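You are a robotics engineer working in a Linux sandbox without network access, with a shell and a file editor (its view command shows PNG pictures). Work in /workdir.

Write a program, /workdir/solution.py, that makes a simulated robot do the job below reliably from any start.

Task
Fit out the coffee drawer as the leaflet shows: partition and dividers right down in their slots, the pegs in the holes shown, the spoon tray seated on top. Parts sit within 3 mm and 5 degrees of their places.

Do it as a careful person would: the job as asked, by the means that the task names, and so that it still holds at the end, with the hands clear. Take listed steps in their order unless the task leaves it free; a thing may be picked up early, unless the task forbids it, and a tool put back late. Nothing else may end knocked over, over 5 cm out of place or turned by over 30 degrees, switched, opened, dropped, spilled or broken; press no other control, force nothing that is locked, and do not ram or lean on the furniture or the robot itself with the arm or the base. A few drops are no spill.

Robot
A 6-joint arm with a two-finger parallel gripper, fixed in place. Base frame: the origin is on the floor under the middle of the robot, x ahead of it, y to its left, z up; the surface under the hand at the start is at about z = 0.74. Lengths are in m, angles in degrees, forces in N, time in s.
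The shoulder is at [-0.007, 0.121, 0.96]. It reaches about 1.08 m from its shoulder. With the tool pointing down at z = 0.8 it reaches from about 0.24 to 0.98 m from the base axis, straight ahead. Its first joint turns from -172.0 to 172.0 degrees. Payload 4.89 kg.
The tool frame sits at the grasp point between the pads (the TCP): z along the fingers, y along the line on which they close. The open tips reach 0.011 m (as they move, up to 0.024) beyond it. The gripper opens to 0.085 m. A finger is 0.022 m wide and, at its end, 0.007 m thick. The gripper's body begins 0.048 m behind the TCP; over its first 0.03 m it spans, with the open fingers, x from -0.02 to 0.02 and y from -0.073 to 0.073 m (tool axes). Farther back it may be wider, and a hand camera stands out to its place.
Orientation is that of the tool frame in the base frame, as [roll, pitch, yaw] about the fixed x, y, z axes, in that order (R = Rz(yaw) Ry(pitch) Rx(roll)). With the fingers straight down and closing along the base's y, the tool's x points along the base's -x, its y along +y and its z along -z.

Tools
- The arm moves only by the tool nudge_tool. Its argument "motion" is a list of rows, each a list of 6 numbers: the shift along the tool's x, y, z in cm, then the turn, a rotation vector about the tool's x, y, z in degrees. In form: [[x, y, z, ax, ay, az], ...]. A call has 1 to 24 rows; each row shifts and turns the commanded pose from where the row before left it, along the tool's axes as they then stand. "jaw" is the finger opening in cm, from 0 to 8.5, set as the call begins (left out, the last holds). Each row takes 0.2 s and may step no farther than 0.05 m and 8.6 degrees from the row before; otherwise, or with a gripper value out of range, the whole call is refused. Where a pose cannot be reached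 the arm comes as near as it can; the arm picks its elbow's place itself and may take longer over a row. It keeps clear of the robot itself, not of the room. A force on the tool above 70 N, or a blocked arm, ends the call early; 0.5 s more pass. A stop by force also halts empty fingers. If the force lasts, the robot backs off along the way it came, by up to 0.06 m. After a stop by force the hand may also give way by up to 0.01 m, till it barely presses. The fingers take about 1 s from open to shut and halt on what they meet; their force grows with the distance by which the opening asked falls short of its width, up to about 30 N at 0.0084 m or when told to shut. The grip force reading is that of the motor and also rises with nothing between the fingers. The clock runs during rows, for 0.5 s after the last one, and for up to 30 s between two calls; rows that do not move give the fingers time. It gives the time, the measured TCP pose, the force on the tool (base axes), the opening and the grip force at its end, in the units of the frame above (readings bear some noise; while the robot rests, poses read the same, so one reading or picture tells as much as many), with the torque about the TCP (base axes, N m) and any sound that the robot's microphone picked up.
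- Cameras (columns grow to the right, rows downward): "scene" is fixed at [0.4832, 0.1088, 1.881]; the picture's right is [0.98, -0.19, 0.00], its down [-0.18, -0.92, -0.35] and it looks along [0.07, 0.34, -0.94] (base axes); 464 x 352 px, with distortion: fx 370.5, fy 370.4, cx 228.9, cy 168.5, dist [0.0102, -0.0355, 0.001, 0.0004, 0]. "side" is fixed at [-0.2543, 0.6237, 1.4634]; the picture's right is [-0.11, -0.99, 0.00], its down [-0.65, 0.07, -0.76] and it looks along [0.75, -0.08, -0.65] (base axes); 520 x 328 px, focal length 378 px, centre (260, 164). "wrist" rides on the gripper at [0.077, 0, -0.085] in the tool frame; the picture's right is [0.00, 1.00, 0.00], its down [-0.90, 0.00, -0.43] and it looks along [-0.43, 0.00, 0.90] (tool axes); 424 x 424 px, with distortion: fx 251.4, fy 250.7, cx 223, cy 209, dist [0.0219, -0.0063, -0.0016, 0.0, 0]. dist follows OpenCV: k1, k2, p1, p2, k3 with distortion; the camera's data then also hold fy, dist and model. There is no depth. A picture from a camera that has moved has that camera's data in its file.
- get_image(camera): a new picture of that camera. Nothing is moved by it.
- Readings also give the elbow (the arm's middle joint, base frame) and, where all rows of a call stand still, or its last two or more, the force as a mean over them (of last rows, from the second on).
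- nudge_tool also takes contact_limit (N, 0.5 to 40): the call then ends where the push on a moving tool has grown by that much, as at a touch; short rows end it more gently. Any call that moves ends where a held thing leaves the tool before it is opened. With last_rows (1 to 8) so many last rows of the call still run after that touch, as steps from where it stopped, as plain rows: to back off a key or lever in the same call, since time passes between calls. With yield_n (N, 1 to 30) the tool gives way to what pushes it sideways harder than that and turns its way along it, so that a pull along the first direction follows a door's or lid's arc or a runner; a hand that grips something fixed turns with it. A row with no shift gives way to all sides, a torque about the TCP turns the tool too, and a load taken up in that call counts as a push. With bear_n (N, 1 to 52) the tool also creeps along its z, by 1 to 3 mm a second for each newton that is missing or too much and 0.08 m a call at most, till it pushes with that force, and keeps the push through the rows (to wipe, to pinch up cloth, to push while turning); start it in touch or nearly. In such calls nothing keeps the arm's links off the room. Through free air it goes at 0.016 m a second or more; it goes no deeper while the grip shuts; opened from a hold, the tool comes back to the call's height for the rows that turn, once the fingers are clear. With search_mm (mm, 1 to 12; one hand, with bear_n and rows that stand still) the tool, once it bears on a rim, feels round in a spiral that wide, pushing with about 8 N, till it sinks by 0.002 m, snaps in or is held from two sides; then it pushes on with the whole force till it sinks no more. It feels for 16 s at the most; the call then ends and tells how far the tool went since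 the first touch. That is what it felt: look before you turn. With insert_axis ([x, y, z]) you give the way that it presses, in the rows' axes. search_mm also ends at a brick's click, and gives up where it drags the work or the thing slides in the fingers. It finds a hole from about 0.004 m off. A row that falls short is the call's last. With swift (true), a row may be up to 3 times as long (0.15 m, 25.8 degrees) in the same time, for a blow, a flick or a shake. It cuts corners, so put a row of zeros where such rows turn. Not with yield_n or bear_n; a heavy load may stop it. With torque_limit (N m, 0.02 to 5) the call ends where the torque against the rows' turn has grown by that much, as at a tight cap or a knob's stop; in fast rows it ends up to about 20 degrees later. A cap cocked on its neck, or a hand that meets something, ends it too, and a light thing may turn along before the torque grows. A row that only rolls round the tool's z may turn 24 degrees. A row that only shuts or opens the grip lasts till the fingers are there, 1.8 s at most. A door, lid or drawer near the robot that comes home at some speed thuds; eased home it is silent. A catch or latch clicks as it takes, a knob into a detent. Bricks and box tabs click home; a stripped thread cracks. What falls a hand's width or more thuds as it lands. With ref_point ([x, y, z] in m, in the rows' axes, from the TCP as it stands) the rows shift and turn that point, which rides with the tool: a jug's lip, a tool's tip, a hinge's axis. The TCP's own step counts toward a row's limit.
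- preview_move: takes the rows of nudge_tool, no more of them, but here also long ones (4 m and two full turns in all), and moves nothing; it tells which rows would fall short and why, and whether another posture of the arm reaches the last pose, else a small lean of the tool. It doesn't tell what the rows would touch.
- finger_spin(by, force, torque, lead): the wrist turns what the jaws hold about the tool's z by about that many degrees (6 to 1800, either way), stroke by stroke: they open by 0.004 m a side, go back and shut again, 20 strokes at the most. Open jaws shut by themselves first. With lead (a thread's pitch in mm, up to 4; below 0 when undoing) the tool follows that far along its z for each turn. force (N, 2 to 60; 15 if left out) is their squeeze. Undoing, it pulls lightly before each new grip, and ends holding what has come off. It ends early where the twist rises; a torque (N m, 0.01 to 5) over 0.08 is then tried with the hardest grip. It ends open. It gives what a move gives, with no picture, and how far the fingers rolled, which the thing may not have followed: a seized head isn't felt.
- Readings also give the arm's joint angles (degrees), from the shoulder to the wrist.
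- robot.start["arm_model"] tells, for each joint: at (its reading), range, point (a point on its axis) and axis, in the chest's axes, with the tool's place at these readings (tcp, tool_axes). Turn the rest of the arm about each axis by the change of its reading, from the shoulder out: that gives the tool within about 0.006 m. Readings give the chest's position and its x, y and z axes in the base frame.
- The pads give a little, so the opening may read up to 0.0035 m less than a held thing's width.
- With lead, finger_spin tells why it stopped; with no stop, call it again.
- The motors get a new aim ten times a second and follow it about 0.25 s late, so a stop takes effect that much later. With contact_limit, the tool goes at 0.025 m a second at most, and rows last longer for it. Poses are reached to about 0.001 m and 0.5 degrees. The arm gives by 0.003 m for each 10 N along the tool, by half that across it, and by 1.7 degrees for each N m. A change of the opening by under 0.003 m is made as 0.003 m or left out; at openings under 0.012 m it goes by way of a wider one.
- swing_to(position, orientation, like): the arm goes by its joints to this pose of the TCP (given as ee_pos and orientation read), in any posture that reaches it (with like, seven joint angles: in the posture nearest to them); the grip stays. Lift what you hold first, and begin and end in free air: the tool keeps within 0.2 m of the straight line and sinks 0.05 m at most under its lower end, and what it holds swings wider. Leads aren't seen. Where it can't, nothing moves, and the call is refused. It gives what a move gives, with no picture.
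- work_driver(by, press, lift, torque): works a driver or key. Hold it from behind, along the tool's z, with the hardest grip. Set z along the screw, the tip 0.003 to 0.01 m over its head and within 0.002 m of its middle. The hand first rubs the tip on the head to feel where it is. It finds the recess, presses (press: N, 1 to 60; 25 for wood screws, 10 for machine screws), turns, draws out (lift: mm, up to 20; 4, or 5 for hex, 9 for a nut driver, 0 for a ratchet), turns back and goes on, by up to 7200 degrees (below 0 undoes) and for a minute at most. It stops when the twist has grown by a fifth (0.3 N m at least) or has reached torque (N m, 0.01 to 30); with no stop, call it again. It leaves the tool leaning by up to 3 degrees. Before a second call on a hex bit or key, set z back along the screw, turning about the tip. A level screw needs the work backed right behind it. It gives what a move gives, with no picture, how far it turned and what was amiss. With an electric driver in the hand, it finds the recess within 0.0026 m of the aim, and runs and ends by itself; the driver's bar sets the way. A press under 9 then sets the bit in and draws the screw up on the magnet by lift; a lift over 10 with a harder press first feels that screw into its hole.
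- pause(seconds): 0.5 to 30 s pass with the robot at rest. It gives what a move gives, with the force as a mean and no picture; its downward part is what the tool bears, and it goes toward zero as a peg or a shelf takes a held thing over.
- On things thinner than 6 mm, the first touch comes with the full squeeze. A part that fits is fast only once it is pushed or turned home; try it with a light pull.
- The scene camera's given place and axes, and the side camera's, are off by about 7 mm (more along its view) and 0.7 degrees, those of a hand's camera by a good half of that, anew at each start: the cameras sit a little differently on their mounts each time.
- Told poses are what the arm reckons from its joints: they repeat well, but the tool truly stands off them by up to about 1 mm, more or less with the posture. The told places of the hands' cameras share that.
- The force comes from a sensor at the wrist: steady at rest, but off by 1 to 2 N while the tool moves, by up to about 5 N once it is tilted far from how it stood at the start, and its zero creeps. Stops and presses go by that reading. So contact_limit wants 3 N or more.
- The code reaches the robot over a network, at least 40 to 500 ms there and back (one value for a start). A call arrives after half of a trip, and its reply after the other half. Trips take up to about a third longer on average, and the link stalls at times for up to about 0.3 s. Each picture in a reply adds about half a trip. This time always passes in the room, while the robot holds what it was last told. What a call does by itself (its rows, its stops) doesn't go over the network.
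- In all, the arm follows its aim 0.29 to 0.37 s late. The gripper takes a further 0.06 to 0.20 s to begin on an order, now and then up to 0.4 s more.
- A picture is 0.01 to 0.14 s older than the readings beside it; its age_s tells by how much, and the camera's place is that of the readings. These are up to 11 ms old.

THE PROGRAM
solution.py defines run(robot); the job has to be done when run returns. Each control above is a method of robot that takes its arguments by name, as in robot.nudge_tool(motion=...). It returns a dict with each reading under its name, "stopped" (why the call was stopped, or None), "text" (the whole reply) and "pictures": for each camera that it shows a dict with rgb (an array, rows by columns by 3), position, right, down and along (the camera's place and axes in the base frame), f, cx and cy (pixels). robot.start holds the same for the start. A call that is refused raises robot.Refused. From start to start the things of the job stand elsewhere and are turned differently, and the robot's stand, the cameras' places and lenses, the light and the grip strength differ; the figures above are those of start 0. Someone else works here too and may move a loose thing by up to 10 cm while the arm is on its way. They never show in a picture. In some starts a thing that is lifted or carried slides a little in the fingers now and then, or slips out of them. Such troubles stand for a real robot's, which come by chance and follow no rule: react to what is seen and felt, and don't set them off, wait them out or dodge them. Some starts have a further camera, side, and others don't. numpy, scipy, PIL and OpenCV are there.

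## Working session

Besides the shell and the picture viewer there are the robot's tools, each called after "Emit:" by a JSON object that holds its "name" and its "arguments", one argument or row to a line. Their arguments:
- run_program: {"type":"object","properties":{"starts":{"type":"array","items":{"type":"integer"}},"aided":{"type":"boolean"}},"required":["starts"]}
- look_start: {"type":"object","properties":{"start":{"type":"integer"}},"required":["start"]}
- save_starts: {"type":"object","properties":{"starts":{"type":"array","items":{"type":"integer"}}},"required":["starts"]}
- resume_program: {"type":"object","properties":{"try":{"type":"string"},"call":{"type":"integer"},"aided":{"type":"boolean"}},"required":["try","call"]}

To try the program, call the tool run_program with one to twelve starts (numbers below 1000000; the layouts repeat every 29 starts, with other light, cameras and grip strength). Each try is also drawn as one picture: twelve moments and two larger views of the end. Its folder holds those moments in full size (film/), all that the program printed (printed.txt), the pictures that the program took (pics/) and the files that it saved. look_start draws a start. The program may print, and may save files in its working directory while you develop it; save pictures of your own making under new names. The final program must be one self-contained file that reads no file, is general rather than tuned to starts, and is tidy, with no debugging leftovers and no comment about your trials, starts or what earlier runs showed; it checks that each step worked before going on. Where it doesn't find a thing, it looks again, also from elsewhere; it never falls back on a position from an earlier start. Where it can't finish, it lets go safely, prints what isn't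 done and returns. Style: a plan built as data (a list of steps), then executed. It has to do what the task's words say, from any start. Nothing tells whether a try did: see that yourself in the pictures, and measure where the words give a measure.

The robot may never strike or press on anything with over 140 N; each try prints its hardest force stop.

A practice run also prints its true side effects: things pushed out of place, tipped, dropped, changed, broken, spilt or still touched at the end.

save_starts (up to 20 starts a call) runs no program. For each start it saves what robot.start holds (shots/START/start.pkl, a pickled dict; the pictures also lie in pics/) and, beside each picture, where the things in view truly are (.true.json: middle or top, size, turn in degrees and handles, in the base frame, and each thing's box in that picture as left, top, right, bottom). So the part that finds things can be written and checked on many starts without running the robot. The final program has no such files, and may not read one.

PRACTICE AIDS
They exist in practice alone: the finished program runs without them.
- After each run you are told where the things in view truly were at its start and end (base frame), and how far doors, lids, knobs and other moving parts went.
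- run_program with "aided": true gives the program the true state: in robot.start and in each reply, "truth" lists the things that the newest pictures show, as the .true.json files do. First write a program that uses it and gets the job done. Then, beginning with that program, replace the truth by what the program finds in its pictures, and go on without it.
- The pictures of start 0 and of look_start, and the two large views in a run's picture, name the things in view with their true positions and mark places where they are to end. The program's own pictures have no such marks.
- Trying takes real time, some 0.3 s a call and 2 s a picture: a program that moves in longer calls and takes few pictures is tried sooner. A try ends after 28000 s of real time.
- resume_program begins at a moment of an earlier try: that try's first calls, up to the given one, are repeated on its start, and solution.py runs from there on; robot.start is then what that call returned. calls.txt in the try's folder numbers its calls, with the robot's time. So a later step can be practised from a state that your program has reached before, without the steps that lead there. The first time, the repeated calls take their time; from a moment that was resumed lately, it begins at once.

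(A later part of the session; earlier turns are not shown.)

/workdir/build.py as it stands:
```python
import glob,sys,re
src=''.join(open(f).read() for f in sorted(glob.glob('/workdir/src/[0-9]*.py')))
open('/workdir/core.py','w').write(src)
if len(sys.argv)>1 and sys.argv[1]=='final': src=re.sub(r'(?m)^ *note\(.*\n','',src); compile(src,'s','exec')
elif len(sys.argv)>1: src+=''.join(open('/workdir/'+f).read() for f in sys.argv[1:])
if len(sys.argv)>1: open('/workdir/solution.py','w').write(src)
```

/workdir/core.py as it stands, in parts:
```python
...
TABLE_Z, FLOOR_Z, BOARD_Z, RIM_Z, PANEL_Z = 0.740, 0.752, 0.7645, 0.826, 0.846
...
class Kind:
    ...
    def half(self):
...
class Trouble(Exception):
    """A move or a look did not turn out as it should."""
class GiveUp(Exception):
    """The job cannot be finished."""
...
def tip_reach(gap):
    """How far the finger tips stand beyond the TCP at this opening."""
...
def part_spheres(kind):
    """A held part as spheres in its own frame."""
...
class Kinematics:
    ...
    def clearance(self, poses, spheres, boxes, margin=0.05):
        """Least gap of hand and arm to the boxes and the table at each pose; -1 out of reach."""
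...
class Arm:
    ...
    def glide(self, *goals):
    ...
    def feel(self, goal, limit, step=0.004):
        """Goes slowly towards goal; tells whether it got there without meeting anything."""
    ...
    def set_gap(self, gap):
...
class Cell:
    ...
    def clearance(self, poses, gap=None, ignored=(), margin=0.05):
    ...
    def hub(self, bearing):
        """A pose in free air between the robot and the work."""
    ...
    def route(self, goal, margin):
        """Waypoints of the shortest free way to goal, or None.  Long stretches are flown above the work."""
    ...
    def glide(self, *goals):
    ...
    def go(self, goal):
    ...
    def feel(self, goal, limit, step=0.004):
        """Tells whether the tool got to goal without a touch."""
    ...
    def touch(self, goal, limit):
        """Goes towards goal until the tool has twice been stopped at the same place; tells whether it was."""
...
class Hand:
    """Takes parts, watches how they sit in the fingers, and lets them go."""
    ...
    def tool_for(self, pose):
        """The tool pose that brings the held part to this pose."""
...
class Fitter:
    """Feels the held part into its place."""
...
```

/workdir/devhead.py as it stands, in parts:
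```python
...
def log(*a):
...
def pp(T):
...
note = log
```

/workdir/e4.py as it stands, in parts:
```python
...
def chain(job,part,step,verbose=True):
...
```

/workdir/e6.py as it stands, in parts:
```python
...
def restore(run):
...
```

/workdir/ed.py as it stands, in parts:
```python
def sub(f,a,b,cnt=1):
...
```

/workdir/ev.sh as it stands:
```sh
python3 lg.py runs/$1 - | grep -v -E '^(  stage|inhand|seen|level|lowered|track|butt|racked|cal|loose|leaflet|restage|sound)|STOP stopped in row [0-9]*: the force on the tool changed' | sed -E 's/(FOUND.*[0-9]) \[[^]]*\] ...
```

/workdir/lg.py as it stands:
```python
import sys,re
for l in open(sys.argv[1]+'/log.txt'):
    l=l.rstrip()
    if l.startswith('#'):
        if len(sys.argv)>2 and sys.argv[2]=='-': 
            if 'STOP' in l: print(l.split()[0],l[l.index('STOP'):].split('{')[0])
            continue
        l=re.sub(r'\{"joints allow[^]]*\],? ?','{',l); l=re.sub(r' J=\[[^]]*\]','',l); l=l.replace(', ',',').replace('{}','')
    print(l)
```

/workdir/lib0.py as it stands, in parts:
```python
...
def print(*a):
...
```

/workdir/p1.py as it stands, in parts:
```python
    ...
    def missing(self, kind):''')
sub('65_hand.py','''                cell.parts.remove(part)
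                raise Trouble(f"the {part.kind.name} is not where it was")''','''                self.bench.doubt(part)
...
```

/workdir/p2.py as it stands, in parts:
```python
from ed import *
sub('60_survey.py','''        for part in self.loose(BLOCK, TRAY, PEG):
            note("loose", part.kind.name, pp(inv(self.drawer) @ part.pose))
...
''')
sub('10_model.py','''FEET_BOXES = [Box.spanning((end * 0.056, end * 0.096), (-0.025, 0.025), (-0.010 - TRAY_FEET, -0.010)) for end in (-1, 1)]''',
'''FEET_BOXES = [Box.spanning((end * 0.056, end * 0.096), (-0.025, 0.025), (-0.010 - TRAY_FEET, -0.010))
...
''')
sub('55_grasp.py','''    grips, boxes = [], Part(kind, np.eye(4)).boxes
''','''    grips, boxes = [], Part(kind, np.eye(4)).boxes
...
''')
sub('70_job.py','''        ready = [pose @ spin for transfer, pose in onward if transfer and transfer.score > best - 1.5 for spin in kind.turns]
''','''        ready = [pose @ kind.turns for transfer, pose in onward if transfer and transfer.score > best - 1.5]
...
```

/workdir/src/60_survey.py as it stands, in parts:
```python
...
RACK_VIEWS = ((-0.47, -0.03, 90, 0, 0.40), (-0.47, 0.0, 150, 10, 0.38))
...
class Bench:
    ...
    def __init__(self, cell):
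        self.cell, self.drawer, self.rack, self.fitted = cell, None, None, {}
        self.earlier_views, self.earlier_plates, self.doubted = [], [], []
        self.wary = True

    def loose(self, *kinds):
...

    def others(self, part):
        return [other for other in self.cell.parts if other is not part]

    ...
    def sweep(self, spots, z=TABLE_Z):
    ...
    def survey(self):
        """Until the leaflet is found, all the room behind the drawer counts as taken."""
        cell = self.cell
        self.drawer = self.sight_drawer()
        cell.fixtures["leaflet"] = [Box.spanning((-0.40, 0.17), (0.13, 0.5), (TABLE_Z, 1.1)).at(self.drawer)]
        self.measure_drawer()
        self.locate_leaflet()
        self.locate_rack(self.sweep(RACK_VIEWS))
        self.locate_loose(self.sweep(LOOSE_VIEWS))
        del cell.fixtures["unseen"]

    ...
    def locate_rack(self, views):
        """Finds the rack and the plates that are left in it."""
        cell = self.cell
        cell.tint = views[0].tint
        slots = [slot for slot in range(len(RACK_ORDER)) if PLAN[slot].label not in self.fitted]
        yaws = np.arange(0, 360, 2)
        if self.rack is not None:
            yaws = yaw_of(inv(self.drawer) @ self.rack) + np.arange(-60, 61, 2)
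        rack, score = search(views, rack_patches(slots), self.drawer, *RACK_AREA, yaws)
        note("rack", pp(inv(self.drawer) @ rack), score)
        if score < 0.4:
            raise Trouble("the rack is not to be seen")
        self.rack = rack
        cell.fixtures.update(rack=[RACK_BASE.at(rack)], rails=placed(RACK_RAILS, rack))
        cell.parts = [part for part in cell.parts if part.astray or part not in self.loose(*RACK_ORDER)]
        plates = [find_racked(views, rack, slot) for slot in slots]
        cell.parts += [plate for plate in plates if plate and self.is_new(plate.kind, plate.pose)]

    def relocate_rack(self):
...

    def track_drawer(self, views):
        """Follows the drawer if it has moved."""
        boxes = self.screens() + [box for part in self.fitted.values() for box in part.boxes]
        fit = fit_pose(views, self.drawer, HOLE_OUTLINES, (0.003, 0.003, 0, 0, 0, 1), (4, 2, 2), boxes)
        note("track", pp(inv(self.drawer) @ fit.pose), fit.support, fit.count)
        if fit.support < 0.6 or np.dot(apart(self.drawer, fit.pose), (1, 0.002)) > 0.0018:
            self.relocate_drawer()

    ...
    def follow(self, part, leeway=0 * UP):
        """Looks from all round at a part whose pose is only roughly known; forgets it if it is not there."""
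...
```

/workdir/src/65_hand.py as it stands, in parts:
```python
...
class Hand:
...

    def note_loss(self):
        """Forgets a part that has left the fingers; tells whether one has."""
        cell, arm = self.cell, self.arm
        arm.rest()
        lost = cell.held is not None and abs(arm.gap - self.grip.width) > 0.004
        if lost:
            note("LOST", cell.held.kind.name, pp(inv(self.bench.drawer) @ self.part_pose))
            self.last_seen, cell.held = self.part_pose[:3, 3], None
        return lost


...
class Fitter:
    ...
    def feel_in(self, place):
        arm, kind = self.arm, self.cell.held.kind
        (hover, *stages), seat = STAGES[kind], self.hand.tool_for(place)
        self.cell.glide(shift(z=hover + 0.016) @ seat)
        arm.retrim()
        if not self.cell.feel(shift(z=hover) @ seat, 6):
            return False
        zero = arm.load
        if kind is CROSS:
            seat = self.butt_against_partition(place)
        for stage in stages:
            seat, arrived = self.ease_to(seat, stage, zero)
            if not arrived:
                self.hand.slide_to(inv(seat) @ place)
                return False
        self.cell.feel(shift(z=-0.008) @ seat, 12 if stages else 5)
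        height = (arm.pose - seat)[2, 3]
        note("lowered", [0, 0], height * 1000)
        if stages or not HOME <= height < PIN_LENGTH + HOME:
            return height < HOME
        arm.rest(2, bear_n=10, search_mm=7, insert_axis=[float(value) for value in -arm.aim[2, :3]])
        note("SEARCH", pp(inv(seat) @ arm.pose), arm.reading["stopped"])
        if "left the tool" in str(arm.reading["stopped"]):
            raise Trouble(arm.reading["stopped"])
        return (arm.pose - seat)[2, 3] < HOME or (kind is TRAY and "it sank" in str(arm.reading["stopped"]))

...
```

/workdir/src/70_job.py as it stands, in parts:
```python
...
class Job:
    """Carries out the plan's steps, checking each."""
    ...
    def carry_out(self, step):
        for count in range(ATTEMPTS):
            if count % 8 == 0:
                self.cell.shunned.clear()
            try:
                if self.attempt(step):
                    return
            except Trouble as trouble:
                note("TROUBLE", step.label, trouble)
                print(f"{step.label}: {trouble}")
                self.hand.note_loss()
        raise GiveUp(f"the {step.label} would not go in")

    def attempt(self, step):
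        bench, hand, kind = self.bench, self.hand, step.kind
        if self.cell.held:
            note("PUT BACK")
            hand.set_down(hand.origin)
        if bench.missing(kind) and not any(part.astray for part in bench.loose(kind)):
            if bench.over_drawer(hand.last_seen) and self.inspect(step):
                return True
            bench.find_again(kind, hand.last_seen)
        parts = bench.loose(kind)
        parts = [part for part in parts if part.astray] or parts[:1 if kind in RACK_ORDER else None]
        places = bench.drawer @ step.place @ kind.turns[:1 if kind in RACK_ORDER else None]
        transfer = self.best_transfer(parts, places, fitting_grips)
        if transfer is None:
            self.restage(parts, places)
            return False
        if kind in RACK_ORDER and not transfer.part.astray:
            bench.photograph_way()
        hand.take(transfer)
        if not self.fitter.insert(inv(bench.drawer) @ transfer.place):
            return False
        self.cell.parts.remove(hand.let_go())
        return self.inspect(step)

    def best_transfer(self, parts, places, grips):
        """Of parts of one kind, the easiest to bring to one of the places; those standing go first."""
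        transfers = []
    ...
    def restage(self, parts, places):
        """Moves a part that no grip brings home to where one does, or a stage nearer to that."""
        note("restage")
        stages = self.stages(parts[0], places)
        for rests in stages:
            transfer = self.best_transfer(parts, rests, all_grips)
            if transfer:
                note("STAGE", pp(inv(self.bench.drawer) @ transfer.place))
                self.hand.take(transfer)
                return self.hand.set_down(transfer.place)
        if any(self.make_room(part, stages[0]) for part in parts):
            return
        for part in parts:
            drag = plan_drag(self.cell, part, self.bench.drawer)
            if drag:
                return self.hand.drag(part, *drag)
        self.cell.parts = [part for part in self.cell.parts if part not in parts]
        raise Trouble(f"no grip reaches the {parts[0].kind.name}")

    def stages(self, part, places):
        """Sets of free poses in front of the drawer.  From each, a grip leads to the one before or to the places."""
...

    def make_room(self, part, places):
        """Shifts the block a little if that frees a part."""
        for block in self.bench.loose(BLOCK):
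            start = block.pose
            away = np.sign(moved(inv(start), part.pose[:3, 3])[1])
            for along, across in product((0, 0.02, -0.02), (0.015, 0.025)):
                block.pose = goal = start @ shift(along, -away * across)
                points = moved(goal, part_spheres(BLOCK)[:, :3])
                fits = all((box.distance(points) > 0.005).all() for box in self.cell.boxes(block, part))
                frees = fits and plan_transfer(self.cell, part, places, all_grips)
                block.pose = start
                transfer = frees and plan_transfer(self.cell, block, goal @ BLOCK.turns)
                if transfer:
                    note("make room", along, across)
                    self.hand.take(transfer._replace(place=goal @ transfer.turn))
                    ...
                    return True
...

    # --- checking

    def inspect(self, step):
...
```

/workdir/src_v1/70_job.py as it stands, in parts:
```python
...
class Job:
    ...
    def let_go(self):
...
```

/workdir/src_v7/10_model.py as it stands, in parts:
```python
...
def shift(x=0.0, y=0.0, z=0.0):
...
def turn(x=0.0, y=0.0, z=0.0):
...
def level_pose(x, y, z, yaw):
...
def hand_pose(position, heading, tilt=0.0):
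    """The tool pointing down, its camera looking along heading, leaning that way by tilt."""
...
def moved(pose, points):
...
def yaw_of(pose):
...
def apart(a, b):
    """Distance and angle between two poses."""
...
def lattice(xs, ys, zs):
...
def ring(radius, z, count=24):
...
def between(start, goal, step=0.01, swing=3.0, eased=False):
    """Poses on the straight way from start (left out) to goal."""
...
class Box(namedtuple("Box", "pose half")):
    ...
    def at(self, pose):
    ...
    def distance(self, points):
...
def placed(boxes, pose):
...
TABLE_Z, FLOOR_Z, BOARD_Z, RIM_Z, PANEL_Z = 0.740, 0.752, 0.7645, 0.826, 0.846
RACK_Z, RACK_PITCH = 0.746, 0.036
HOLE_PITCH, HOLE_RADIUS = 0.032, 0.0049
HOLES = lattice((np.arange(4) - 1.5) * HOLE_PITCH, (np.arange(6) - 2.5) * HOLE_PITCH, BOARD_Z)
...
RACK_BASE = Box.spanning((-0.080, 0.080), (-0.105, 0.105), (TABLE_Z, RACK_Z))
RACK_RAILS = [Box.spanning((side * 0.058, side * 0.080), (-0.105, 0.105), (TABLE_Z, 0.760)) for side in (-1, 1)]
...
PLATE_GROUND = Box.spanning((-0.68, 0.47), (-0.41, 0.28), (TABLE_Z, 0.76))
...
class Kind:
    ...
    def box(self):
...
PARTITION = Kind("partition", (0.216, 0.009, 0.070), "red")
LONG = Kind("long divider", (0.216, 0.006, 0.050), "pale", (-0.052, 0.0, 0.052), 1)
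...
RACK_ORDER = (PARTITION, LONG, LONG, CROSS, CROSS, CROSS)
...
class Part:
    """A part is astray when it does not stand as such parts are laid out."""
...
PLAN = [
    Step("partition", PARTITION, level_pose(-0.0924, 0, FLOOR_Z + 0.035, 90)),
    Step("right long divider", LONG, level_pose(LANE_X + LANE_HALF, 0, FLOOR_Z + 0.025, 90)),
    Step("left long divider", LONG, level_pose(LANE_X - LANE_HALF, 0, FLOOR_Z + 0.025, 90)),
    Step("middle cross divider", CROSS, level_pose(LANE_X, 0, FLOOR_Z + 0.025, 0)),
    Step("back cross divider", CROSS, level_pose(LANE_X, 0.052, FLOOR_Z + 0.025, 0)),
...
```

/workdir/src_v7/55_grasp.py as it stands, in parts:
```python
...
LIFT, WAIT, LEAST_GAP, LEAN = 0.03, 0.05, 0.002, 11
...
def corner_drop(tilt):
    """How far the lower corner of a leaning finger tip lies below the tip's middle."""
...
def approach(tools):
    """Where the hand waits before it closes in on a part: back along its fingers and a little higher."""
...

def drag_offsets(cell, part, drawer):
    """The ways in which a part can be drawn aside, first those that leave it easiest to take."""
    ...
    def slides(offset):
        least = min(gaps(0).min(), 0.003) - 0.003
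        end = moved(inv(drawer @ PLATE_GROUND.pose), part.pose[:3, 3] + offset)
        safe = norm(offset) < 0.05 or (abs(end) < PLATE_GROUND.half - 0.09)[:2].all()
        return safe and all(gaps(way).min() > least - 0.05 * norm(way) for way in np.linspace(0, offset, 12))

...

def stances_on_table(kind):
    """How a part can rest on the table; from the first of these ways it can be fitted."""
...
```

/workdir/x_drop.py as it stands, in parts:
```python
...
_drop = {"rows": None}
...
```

View /workdir/v/a.png

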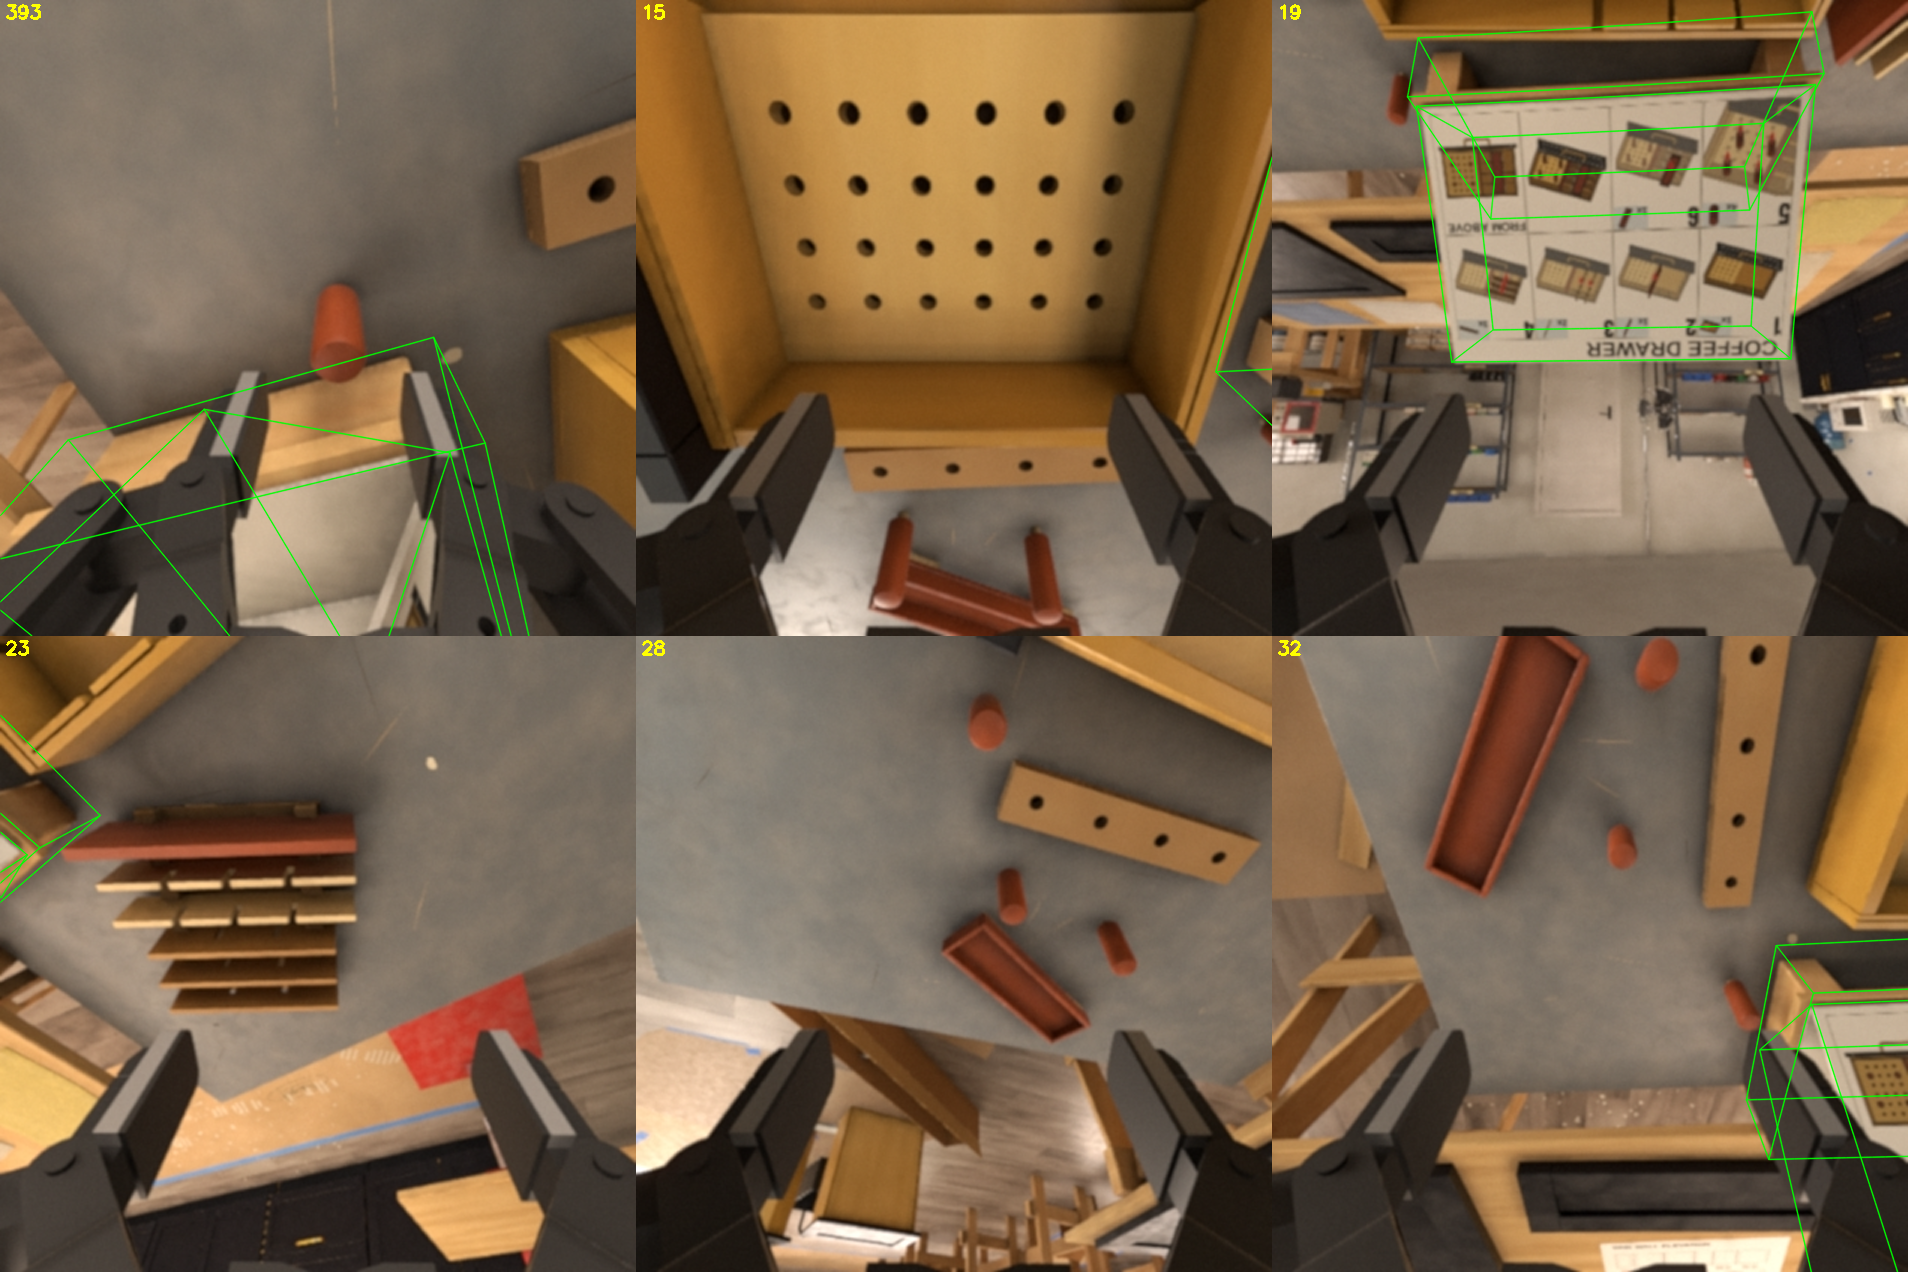

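```bash
cd /workdir; cat > p.py <<'E'
from ed import *
sub('10_model.py','''RACK_Z, RACK_PITCH = 0.746, 0.036
''','''RACK_Z, RACK_PITCH, RAIL_WIDTH, RAIL_OPENING = 0.746, 0.036, 0.022, 0.040
''')
sub('55_grasp.py','''def stances_on_table(kind):''','''def plan_slide(cell, rack, goal, plates):
    """Where, in the rack's frame, a rail can be gripped to slide the rack and its plates to goal, or None."""
    spots = product((0, 20, -20), np.array((0, -1, 1, -2, 2)) * RACK_PITCH, RACK_RAILS, (90, -90))
    holds = np.array([hand_pose((rail.pose[0, 3], along, RACK_Z + 0.003 + corner_drop(tilt)), heading, tilt)
                      for tilt, along, rail, heading in spots]) @ shift(z=-tip_reach(RAIL_WIDTH))
    gaps = [cell.clearance(tools, RAIL_OPENING, (), 0.005) for tools in (rack @ holds, approach(rack @ holds))]
    gaps += [cell.clearance(tools, RAIL_OPENING, ["rack", "rails", *plates], 0.005)
             for tools in (*between(rack, goal, 0.02, 10)[:, None] @ holds, approach(goal @ holds))]
    gaps = np.min(gaps, axis=0)
    return holds[gaps.round(3).argmax()] if gaps.max() > LEAST_GAP else None


def stances_on_table(kind):''')
sub('60_survey.py','''        self.cell, self.drawer, self.rack, self.fitted = cell, None, None, {}
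''','''        self.cell, self.fitted = cell, {}
        self.drawer = self.rack = self.rack_home = None
''')
sub('60_survey.py','''    def others(self, part):''','''    def racked(self):
        return [plate for plate in self.loose(*RACK_ORDER) if not plate.astray]

    def others(self, part):''')
sub('60_survey.py','''        self.locate_rack(self.sweep(RACK_VIEWS))
''','''        self.locate_rack(self.sweep(RACK_VIEWS))
        self.rack_home = self.rack
''')
sub('60_survey.py','''        self.rack = rack
        cell.fixtures.update(rack=[RACK_BASE.at(rack)], rails=placed(RACK_RAILS, rack))
        cell.parts = [part for part in cell.parts if part.astray or part not in self.loose(*RACK_ORDER)]
''','''        cell.parts = [part for part in cell.parts if part not in self.racked()]
        self.set_rack(rack)
''')
sub('60_survey.py','''    def track_drawer(self, views):''','''    def set_rack(self, rack):
        for plate in self.racked():
            plate.pose = rack @ inv(self.rack) @ plate.pose
        self.rack = rack
        self.cell.fixtures.update(rack=[RACK_BASE.at(rack)], rails=placed(RACK_RAILS, rack))

    def rack_moved(self):
        return np.dot(apart(self.rack, self.rack_home), (1, 0.0015)) > 0.025

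    def track_drawer(self, views):''')
sub('65_hand.py','''    def note_loss(self):''','''    def slide_rack(self, goal):
        """Grips the rack by a rail and slides it along the table; tells whether a grip was to be had."""
        cell, arm, bench = self.cell, self.arm, self.bench
        hold = plan_slide(cell, bench.rack, goal, bench.racked())
        if hold is None:
            return False
        note("SLIDE", pp(inv(bench.drawer) @ goal), pp(hold))
        arm.set_gap(RAIL_OPENING)
        cell.go(approach(bench.rack @ hold))
        if not cell.touch(bench.rack @ hold, 5):
            arm.set_gap(RAIL_WIDTH - 0.012)
            cell.feel(goal @ hold, 12, 0.005)
            pose = arm.pose @ inv(hold)
            bench.set_rack(level_pose(*pose[:2, 3], 0, yaw_of(pose)))
            arm.set_gap(RAIL_OPENING)
        cell.glide(approach(arm.aim))
        bench.relocate_rack()
        return True

    def note_loss(self):''')
sub('70_job.py','''                if self.attempt(step):
                    return
''','''                if self.attempt(step):
                    return self.put_rack_back()
''')
sub('70_job.py','''        if any(self.make_room(part, stages[0]) for part in parts):
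''','''        if any(self.move_block_aside(part, stages[0]) or self.move_rack_aside(part) for part in parts):
''')
sub('70_job.py','def make_room(self, part, places):','def move_block_aside(self, part, places):')
sub('70_job.py','''    # --- checking
''','''    def move_rack_aside(self, part):
        """Slides the rack away from a part that has fallen close beside it."""
        bench = self.bench
        points = moved(part.pose, part_spheres(part.kind)[:, :3])
        rim = lattice(np.linspace(-0.11, 0.11, 7), np.linspace(-0.105, 0.105, 7), 0.77)
        boxes = self.cell.boxes("rack", "rails", part, *bench.racked())

        def room(rack):
            return RACK_BASE.at(rack).distance(points).min()

        if not part.astray or bench.rack_moved() or room(bench.rack) > 0.03:
            return False
        goals = [shift(*offset) @ bench.rack for length in (0.06, 0.09) for offset in ring(length, 0, 12)]
        for goal in sorted(goals, key=room, reverse=True):
            clear = all(box.distance(moved(goal, rim)).min() > 0.01 for box in boxes)
            if room(goal) > 0.04 and clear and well_on_table(bench.drawer, goal[:3, 3]) and self.hand.slide_rack(goal):
                bench.follow(part)
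                return True
        return False

    def put_rack_back(self):
        for _ in range(3):
            with suppress(Trouble):
                if self.bench.rack_home is not None and self.bench.rack_moved():
                    self.hand.slide_rack(self.bench.rack_home)

    # --- checking
''')
sub('55_grasp.py','''        end = moved(inv(drawer @ PLATE_GROUND.pose), part.pose[:3, 3] + offset)
        safe = norm(offset) < 0.05 or (abs(end) < PLATE_GROUND.half - 0.09)[:2].all()
''','''        safe = norm(offset) < 0.05 or well_on_table(drawer, part.pose[:3, 3] + offset)
''')
sub('55_grasp.py','''def drag_offsets(cell, part, drawer):''','''def well_on_table(drawer, point):
    return (abs(moved(inv(drawer @ PLATE_GROUND.pose), point)) < PLATE_GROUND.half - 0.09)[:2].all()


def drag_offsets(cell, part, drawer):''')
E
python3 p.py && python3 build.py devhead.py x_drop.py x2.py && python3 lint.py
cat > e10.py <<'E'
from e6 import *
job,g,ast=restore('035_start2'); cell,bench=job.cell,job.bench
D=bench.drawer
def P(t,r): return D@shift(*np.array(t)/1000)@turn(*r)
bench.fitted={'partition':[p for p in cell.parts if p.kind is PARTITION][0]}
bench.set_rack(P([-434,-31,0],[0,0,98])); bench.rack_home=bench.rack
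part=Part(LONG,P([-314.1,-4.8,755.8],[64.25,-69.6,-64.1]),True); cell.parts.append(part)
def slide(goal):
    h=plan_slide(cell,bench.rack,goal,bench.racked()); print('goal',pp(inv(D)@goal),h is not None and pp(h))
    if h is not None:
        cell.arm.aim=cell.hub(40); cell.arm.reading=dict(cell.arm.reading,finger_gap=0.04); print('route',cell.route(approach(bench.rack@h),0.003) is not None); bench.set_rack(goal)
    return h is not None
job.hand.slide_rack=slide; bench.follow=lambda p:None
print(job.move_rack_aside(part))
cell.parts.remove(part); part.pose=P([-312,-4.8,743],[69.28,-69.28,-69.28]); chain(job,part,PLAN[1])
job.put_rack_back()
E
python3 e10.py
```

```text
unknown attrs ['SIGNS']
unused ['_b', '_time'] []
goal [-520.6, -55.7, 0.0] [0.0, 0.0, 98.0] [-69.0, -63.7, 775.5] [116.4, 116.4, -20.53]
route True
True
   DRAG[-61.  35.   0.] lean[w50+22 c5.7 s-0.3 tilt 50^>tilt 29v] ready[w6+22 c1.8 s4.6 tilt 51v>tilt 40^] home[w6+14 c-2.6 s10.3 tilt 0v>tilt 0v] 14.9s
goal [-434.0, -31.0, 0.0] [0.0, 0.0, 98.0] [-69.0, -63.7, 775.5] [116.4, 116.4, -20.53]
route True
```

```bash
cd /workdir; cat > p.py <<'E'
from ed import *
sub('70_job.py','''                hand.let_go()
        with suppress(Trouble):
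            cell.go(cell.hub''','''                hand.let_go()
        if not cell.held:
            self.put_rack_back()
        with suppress(Trouble):
            cell.go(cell.hub''')
E
python3 p.py
cat > x3.py <<'E'


# practice: drop plates at a given point left of the drawer
_level = Fitter.level
_count = {}
def _dropping_level(self):
    kind = self.cell.held.kind
    step = len(self.hand.bench.fitted)
    if step in _WHICH and step not in _count:
        _count[step] = 1
        bench, hand = self.hand.bench, self.hand
        rest = bench.drawer @ level_pose(_random.uniform(-0.32, -0.287), _random.uniform(-0.02, 0.02), RIM_Z, 90) @ shift(z=kind.half[2] + 0.045)
        self.cell.go(hand.tool_for(rest))
        self.arm.set_gap(0.02); self.arm.set_gap(0); log("DROP")
        raise Trouble("practice drop")
    _level(self)
Fitter.level = _dropping_level
_lift2 = Hand.lift_clear
def _quiet(self):
    _drop["armed"] = False
    _lift2(self)
Hand.lift_clear = _quiet
_WHICH = (0, 1, 4)
PLAN_ALL = PLAN
_carry2 = Job.carry_out
def _short(self, step):
    if len(self.bench.fitted) >= 5:
        raise GiveUp("practice over")
    _carry2(self, step)
Job.carry_out = _short
E
python3 build.py devhead.py x_drop.py x2.py x3.py && python3 lint.py
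```

```text
unknown attrs ['SIGNS']
unused ['PLAN_ALL', '_b', '_time'] []
```

Emit:
{"name": "run_program", "arguments": {
  "starts": [2,20,17,6],
  "aided": true
}}

```text
start 2: the program ran to its end; ended at 2370 s after 986 calls; force stops 0; side effects: none; picture: runs/036_start2/film.png
truly, at the start (base frame, m): coffee drawer middle [0.469, 0.401, 0.793], turned -46.0 degrees; drawer partition middle [0.3, 0.592, 0.781], turned 53.0 degrees; long divider middle [0.271, 0.613, 0.771], turned 53.0 degrees; long divider middle [0.243, 0.635, 0.771], turned 53.0 degrees; cross divider middle [0.214, 0.657, 0.771], turned 53.0 degrees; cross divider middle [0.185, 0.679, 0.771], turned 53.0 degrees; cross divider middle [0.157, 0.7, 0.771], turned 53.0 degrees; saucer peg middle [0.562, 0.032, 0.774], turned 169.0 degrees; saucer peg middle [0.696, 0.229, 0.783], turned -51.0 degrees; saucer peg middle [0.764, 0.143, 0.774], turned -77.0 degrees; saucer peg middle [0.826, 0.387, 0.774], turned 99.0 degrees; spoon tray middle [0.879, 0.217, 0.754], turned -40.0 degrees; drilled peg block middle [0.717, 0.246, 0.75], turned -51.0 degrees
truly, at the end (base frame, m): coffee drawer middle [0.472, 0.404, 0.793], turned -47.0 degrees; drawer partition middle [0.493, 0.423, 0.787], turned 43.0 degrees; long divider middle [0.448, 0.47, 0.777], turned -137.0 degrees; long divider middle [0.408, 0.513, 0.777], turned 43.0 degrees; cross divider middle [0.428, 0.491, 0.777], turned -47.0 degrees; cross divider middle [0.466, 0.527, 0.777], turned 133.0 degrees; cross divider middle [0.154, 0.7, 0.771], turned 52.0 degrees; saucer peg middle [0.562, 0.032, 0.774], turned 169.0 degrees; saucer peg middle [0.696, 0.229, 0.783], turned -51.0 degrees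; saucer peg middle [0.764, 0.143, 0.774], turned -77.0 degrees; saucer peg middle [0.826, 0.387, 0.774], turned 99.0 degrees; spoon tray middle [0.879, 0.217, 0.754], turned -40.0 degrees; slotted divider holder middle [0.226, 0.646, 0.75], turned -38.0 degrees
partition: practice drop
right long divider: practice drop
right long divider: stopped in row 11: the arm was blocked (forearm on something outside); the commanded pose is now the measured one
right long divider: stopped in row 11: the arm was blocked (forearm on something outside); the commanded pose is now the measured one
right long divider: stopped in row 11: the arm was blocked (forearm on something outside); the commanded pose is now the measured one
back cross divider: practice drop
Stopped: practice over
Not done: front cross divider, back left peg, back right peg, front left peg, front right peg, spoon tray

start 20: the program ran to its end; ended at 2047 s after 816 calls; force stops 0; side effects: none; picture: runs/036_start20/film.png
truly, at the start (base frame, m): coffee drawer middle [0.513, 0.427, 0.793], turned -40.0 degrees; drawer partition middle [0.203, 0.495, 0.781], turned 33.0 degrees; long divider middle [0.183, 0.525, 0.771], turned 33.0 degrees; long divider middle [0.164, 0.555, 0.771], turned 33.0 degrees; cross divider middle [0.144, 0.586, 0.771], turned 33.0 degrees; cross divider middle [0.125, 0.616, 0.771], turned 33.0 degrees; cross divider middle [0.105, 0.646, 0.771], turned 33.0 degrees; saucer peg middle [0.655, 0.109, 0.774], turned 120.0 degrees; saucer peg middle [0.789, 0.201, 0.774], turned 70.0 degrees; saucer peg middle [0.75, 0.281, 0.783], turned -37.0 degrees; saucer peg middle [0.816, 0.247, 0.774], turned -138.0 degrees; spoon tray middle [0.795, 0.041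, 0.754], turned -74.0 degrees; drilled peg block middle [0.734, 0.259, 0.75], turned -37.0 degrees; leaflet middle [0.681, 0.646, 0.949], turned -37.0 degrees
truly, at the end (base frame, m): coffee drawer middle [0.513, 0.427, 0.793], turned -40.0 degrees; drawer partition middle [0.531, 0.449, 0.787], turned 50.0 degrees; long divider middle [0.481, 0.49, 0.777], turned 50.0 degrees; long divider middle [0.436, 0.528, 0.777], turned 50.0 degrees; cross divider middle [0.459, 0.509, 0.777], turned -41.0 degrees; cross divider middle [0.492, 0.549, 0.777], turned 139.0 degrees; cross divider middle [0.104, 0.649, 0.771], turned 33.0 degrees; saucer peg middle [0.655, 0.109, 0.774], turned 120.0 degrees; saucer peg middle [0.789, 0.201, 0.774], turned 70.0 degrees; saucer peg middle [0.75, 0.281, 0.783], turned -37.0 degrees; saucer peg middle [0.816, 0.247, 0.774], turned -138.0 degrees; spoon tray middle [0.795, 0.041, 0.754], turned -74.0 degrees; slotted divider holder middle [0.153, 0.574, 0.75], turned -57.0 degrees
partition: practice drop
right long divider: practice drop
back cross divider: practice drop
back cross divider: the fingers missed the cross divider
back cross divider: stopped in row 10: the held thing left the tool; the commanded pose is now the measured one
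Stopped: practice over
Not done: front cross divider, back left peg, back right peg, front left peg, front right peg, spoon tray

start 17: the program ran to its end; ended at 2094 s after 880 calls; force stops 0; side effects: none; picture: runs/036_start17/film.png
truly, at the start (base frame, m): coffee drawer middle [0.513, 0.422, 0.793], turned -37.0 degrees; drawer partition middle [0.227, 0.543, 0.781], turned 21.0 degrees; long divider middle [0.214, 0.577, 0.771], turned 21.0 degrees; long divider middle [0.201, 0.611, 0.771], turned 21.0 degrees; cross divider middle [0.188, 0.644, 0.771], turned 21.0 degrees; cross divider middle [0.175, 0.678, 0.771], turned 21.0 degrees; cross divider middle [0.162, 0.712, 0.771], turned 21.0 degrees; saucer peg middle [0.541, 0.09, 0.774], turned 17.0 degrees; saucer peg middle [0.75, 0.257, 0.783], turned -34.0 degrees; saucer peg middle [0.828, 0.267, 0.751], turned -125.0 degrees; saucer peg middle [0.867, 0.374, 0.774], turned -2.0 degrees; spoon tray middle [0.789, 0.119, 0.754], turned 130.0 degrees; drilled peg block middle [0.766, 0.279, 0.75], turned -34.0 degrees
truly, at the end (base frame, m): coffee drawer middle [0.513, 0.422, 0.793], turned -37.0 degrees; drawer partition middle [0.529, 0.444, 0.787], turned 53.0 degrees; long divider middle [0.478, 0.484, 0.777], turned 53.0 degrees; long divider middle [0.431, 0.519, 0.777], turned 53.0 degrees; cross divider middle [0.455, 0.501, 0.777], turned -37.0 degrees; cross divider middle [0.486, 0.543, 0.777], turned -37.0 degrees; cross divider middle [0.153, 0.72, 0.771], turned 21.0 degrees; saucer peg middle [0.541, 0.09, 0.774], turned 17.0 degrees; saucer peg middle [0.75, 0.257, 0.783], turned -34.0 degrees; saucer peg middle [0.828, 0.267, 0.751],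 turned -125.0 degrees; saucer peg middle [0.867, 0.374, 0.774], turned -2.0 degrees; spoon tray middle [0.789, 0.119, 0.754], turned 130.0 degrees; slotted divider holder middle [0.19, 0.638, 0.75], turned -69.0 degrees
partition: practice drop
right long divider: practice drop
back cross divider: practice drop
back cross divider: the fingers missed the cross divider
Stopped: practice over
Not done: front cross divider, back left peg, back right peg, front left peg, front right peg, spoon tray

start 6: the program ran to its end; ended at 1702 s after 715 calls; force stops 0; side effects: none; picture: runs/036_start6/film.png
truly, at the start (base frame, m): coffee drawer middle [0.661, -0.064, 0.793], turned -82.0 degrees; drawer partition middle [0.612, 0.202, 0.781], turned -13.0 degrees; long divider middle [0.62, 0.238, 0.771], turned -13.0 degrees; long divider middle [0.628, 0.273, 0.771], turned -13.0 degrees; cross divider middle [0.636, 0.308, 0.771], turned -13.0 degrees; cross divider middle [0.644, 0.343, 0.771], turned -13.0 degrees; cross divider middle [0.652, 0.378, 0.771], turned -13.0 degrees; saucer peg middle [0.622, -0.347, 0.783], turned -82.0 degrees; saucer peg middle [0.643, -0.404, 0.774], turned -146.0 degrees; saucer peg middle [0.91, -0.278, 0.774], turned -70.0 degrees; saucer peg middle [0.864, -0.288, 0.774], turned 35.0 degrees; spoon tray middle [0.816, -0.511, 0.754], turned 168.0 degrees; leaflet middle [0.938, -0.025, 0.949], turned -82.0 degrees; drilled peg block middle [0.702, -0.336, 0.75], turned -82.0 degrees; slotted divider holder middle [0.632, 0.29, 0.75], turned -103.0 degrees
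truly, at the end (base frame, m): coffee drawer middle [0.661, -0.064, 0.793], turned -82.0 degrees; drawer partition middle [0.689, -0.06, 0.787], turned 8.0 degrees; long divider middle [0.68, 0.004, 0.777], turned -172.0 degrees; long divider middle [0.671, 0.062, 0.777], turned 8.0 degrees; cross divider middle [0.675, 0.033, 0.777], turned -82.0 degrees; cross divider middle [0.727, 0.04, 0.777], turned -82.0 degrees; cross divider middle [0.649, 0.379, 0.771], turned -12.0 degrees; saucer peg middle [0.622, -0.347, 0.783], turned -82.0 degrees; saucer peg middle [0.643, -0.404, 0.774], turned -146.0 degrees; saucer peg middle [0.91, -0.278, 0.774], turned -70.0 degrees; saucer peg middle [0.864, -0.288, 0.774], turned 35.0 degrees; spoon tray middle [0.816, -0.511, 0.754], turned 168.0 degrees; slotted divider holder middle [0.631, 0.29, 0.75], turned -102.0 degrees
partition: practice drop
right long divider: practice drop
back cross divider: practice drop
Stopped: practice over
Not done: front cross divider, back left peg, back right peg, front left peg, front right peg, spoon tray
```

```bash
cd /workdir; grep -n -B7 -A3 -m1 "arm was blocked" runs/036_start2/log.txt | sed -E 's/\{.mean force.*//; s/\{"joints.*//' | cut -c1-330; grep "STOP.*blocked" runs/036_start2/log.txt | cut -c1-220; grep -E "^(cal|leaflet)" runs/036_start2/log.txt; sh ev.sh 036_start2 200 | grep -E "^(STEP|SLIDE|DRAG|STAGE|TROUBLE|take|PUT|FOUND|rack)" | cut -c1-120 | sed -n 1,48p
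```

```text
698-restage
699-#526 nudge rows=21  t=1303.0 p=[0.3916, 0.2004, 1.0629] o=[179.9, -9.8, -135.9] F=[0.2, 0.5, 0.5] M=[-0.06, 0.03, 0.02] gap=0.0851 g=0.1 J=[14.1, -10.8, 0.0, 109.8, 90.4, 94.8, -29.6]  
700-#527 image wrist
701-STAGE [40.0, -141.9, 846.6] [121.5, -11.7, -121.5]
702-take long divider [-36.1, -21.3, 0.0] [37.89, 104.09, 104.09] 0.072 -1.3734
703-#528 nudge rows=1 {'jaw': 7.2} t=1306.1 p=[0.3916, 0.2005, 1.0629] o=[179.9, -9.8, -135.9] F=[0.6, 0.3, 0.4] M=[-0.03, 0.07, 0.02] gap=0.0721 g=0.1 J=[14.1, -10.8, 0.0, 109.8, 90.4, 94.8, -29.6]  
704-#529 nudge rows=22  t=1311.3 p=[0.286, 0.6133, 0.8023] o=[-179.7, 40.1, -135.1] F=[0.2, -1.0, 0.2] M=[0.12, -0.06, 0.09] gap=0.0721 g=0.0 J=[62.2, 39.7, 0.0, 117.8, 196.2, 101.3, 13.4]  
705:#530 nudge rows=12 {'contact_limit': 6} t=1314.8 p=[0.2952, 0.6239, 0.7802] o=[-179.9, 40.7, -135.2] F=[0.8, -0.3, -0.8] M=[0.09, -0.05, 0.06] gap=0.0721 g=0.1 J=[61.8, 43.8, 0.0, 115.5, 198.7, 101.0, 13.0] STOP stopped in row 11: the arm was blocked (forearm on something outside); the commanded pose is now the measured one 
706-TROUBLE right long divider stopped in row 11: the arm was blocked (forearm on something outside); the commanded pose is now the measured one
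707-#531 nudge rows=3  t=1316.1 p=[0.2952, 0.6239, 0.7803] o=[-179.9, 40.7, -135.2] F=[0.9, -0.6, -0.7] M=[0.12, -0.04, 0.09] gap=0.0721 g=0.1 J=[61.8, 43.8, 0.0, 115.5, 198.6, 101.0, 13.0]  
708-restage
#530 nudge rows=12 {'contact_limit': 6} t=1314.8 p=[0.2952, 0.6239, 0.7802] o=[-179.9, 40.7, -135.2] F=[0.8, -0.3, -0.8] M=[0.09, -0.05, 0.06] gap=0.0721 g=0.1 J=[61.8, 43.8, 0.0, 115.5, 198.7, 101.0, 13.0] STOP stopped 
#536 nudge rows=12 {'contact_limit': 6} t=1332.9 p=[0.2954, 0.6241, 0.7765] o=[179.7, 40.3, -135.1] F=[0.4, -0.4, -0.6] M=[0.12, -0.08, 0.04] gap=0.0721 g=0.0 J=[61.6, 44.1, 0.0, 115.4, 198.6, 100.5, 12.9] STOP stopped i
#542 nudge rows=12 {'contact_limit': 6} t=1350.4 p=[0.3013, 0.6296, 0.7668] o=[-179.7, 40.1, -134.9] F=[0.5, -0.5, 0.6] M=[0.03, 0.01, 0.06] gap=0.0721 g=0.1 J=[61.4, 45.7, 0.0, 113.8, 198.5, 100.7, 12.7] STOP stopped in
cal 7 [0.8, 1.9, 7.6] [0.2, -0.31, 0.13] [552.3, 355.7, -0.4] [0.0, 0.0, -45.9] 0.1885
leaflet [-105.0, 198.8, 0.0] [0.0, 0.0, 8.71] 0.9459 0.7284
rack [-434.0, -31.0, 0.0] [0.0, 0.0, 98.0] 0.9426
STEP partition
take partition [-20.0, 0.0, 33.5] [0.0, 180.0, 0.0] 0.023 10.5456
TROUBLE partition practice drop
rack [-434.0, -31.0, 0.0] [0.0, 0.0, 98.0] 0.7091
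FOUND partition [-311.5, -22.3, 774.7] [0.03, 0.22, 89.85] 0.7513
STAGE [200.0, -280.0, 775.0] [0.0, 0.0, 30.0]
take partition [-0.0, 0.0, 45.5] [0.0, 180.0, 0.0] 0.031 2.8377
FOUND partition [199.8, -280.4, 774.6] [-0.8, -0.24, 29.94] 0.9527
take partition [-20.0, 0.0, 33.5] [0.0, 180.0, 0.0] 0.023 10.4476
STEP right long divider
take long divider [-20.0, 0.0, 23.4] [0.0, 180.0, 0.0] 0.02 10.5142
TROUBLE right long divider practice drop
rack [-434.0, -31.0, 0.0] [0.0, 0.0, 98.0] 0.7343
FOUND long divider [-292.6, 5.8, 765.7] [10.15, 10.28, 89.58] 0.7112
SLIDE [-520.6, -55.7, 0.0] [0.0, 0.0, 98.0] [-69.0, -63.7, 775.5] [116.4, 116.4, -20.53]
rack [-521.0, -55.0, 0.0] [0.0, 0.0, 97.77] 0.7748
FOUND long divider [-292.5, 6.3, 765.5] [9.5, 9.28, 89.52] 0.7279
DRAG long divider [-305.8, 6.3, 806.5] [-0.0, 160.0, -0.0] [-0.0268, 0.1067, 0.0]
rack [-521.0, -55.0, 0.0] [0.0, 0.0, 97.77] 0.7811
FOUND long divider [-292.7, 7.0, 765.0] [10.79, 11.12, 89.5] 0.7225
DRAG long divider [-308.4, 7.0, 794.2] [-0.0, 160.0, -0.0] [-0.0268, 0.1067, 0.0]
rack [-521.0, -55.0, 0.0] [0.0, 0.0, 97.77] 0.7766
FOUND long divider [-293.9, 7.7, 766.4] [12.41, 11.87, 89.62] 0.756
DRAG long divider [-306.4, 3.6, 784.9] [-41.55, 155.05, 7.33] [-0.0268, 0.1067, 0.0]
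rack [-521.0, -55.0, 0.0] [0.0, 0.0, 97.77] 0.7811
FOUND long divider [-295.1, 10.3, 765.5] [15.91, 16.43, 88.73] 0.7884
DRAG long divider [-307.1, 53.4, 779.3] [-0.0, 180.0, -0.0] [-0.0268, 0.1067, 0.0]
rack [-521.0, -55.0, 0.0] [0.0, 0.0, 97.77] 0.7805
FOUND long divider [-294.0, 10.4, 766.2] [12.62, 12.37, 89.36] 0.7565
DRAG long divider [-306.7, 14.6, 784.4] [41.55, 155.05, -7.33] [-0.0268, 0.1067, 0.0]
rack [-521.0, -55.0, 0.0] [0.0, 0.0, 97.77] 0.7817
FOUND long divider [-294.4, 9.0, 765.4] [14.49, 14.41, 89.1] 0.7857
DRAG long divider [-307.7, -34.2, 801.4] [-0.0, 160.0, -0.0] [-0.0268, 0.1067, 0.0]
rack [-521.0, -55.0, 0.0] [0.0, 0.0, 97.77] 0.7824
FOUND long divider [-294.3, 9.5, 764.8] [14.88, 13.96, 89.31] 0.7625
DRAG long divider [-307.6, 9.5, 800.8] [-0.0, 160.0, -0.0] [-0.0268, 0.1067, 0.0]
rack [-521.0, -55.0, 0.0] [0.0, 0.0, 97.77] 0.7817
FOUND long divider [-294.6, 9.5, 764.8] [14.61, 14.16, 89.03] 0.7875
DRAG long divider [-304.9, 5.4, 791.4] [-41.55, 155.05, 7.33] [-0.0268, 0.1067, 0.0]
rack [-521.0, -55.0, 0.0] [0.0, 0.0, 97.77] 0.7827
FOUND long divider [-295.3, 10.4, 764.7] [15.35, 15.97, 88.75] 0.8003
DRAG long divider [-307.2, 10.3, 778.9] [-0.0, 180.0, -0.0] [-0.0268, 0.1067, 0.0]
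rack [-521.0, -55.0, 0.0] [0.0, 0.0, 97.77] 0.7816
FOUND long divider [-290.5, 10.7, 765.5] [6.86, 6.61, 89.97] 0.6655
DRAG long divider [-305.1, -32.5, 802.1] [-0.0, 160.0, -0.0] [-0.0487, 0.0503, 0.0]
rack [-521.0, -55.0, 0.0] [0.0, 0.0, 97.77] 0.7832
FOUND long divider [-313.8, 11.8, 742.8] [-66.54, -68.53, 71.68] 0.8838
```

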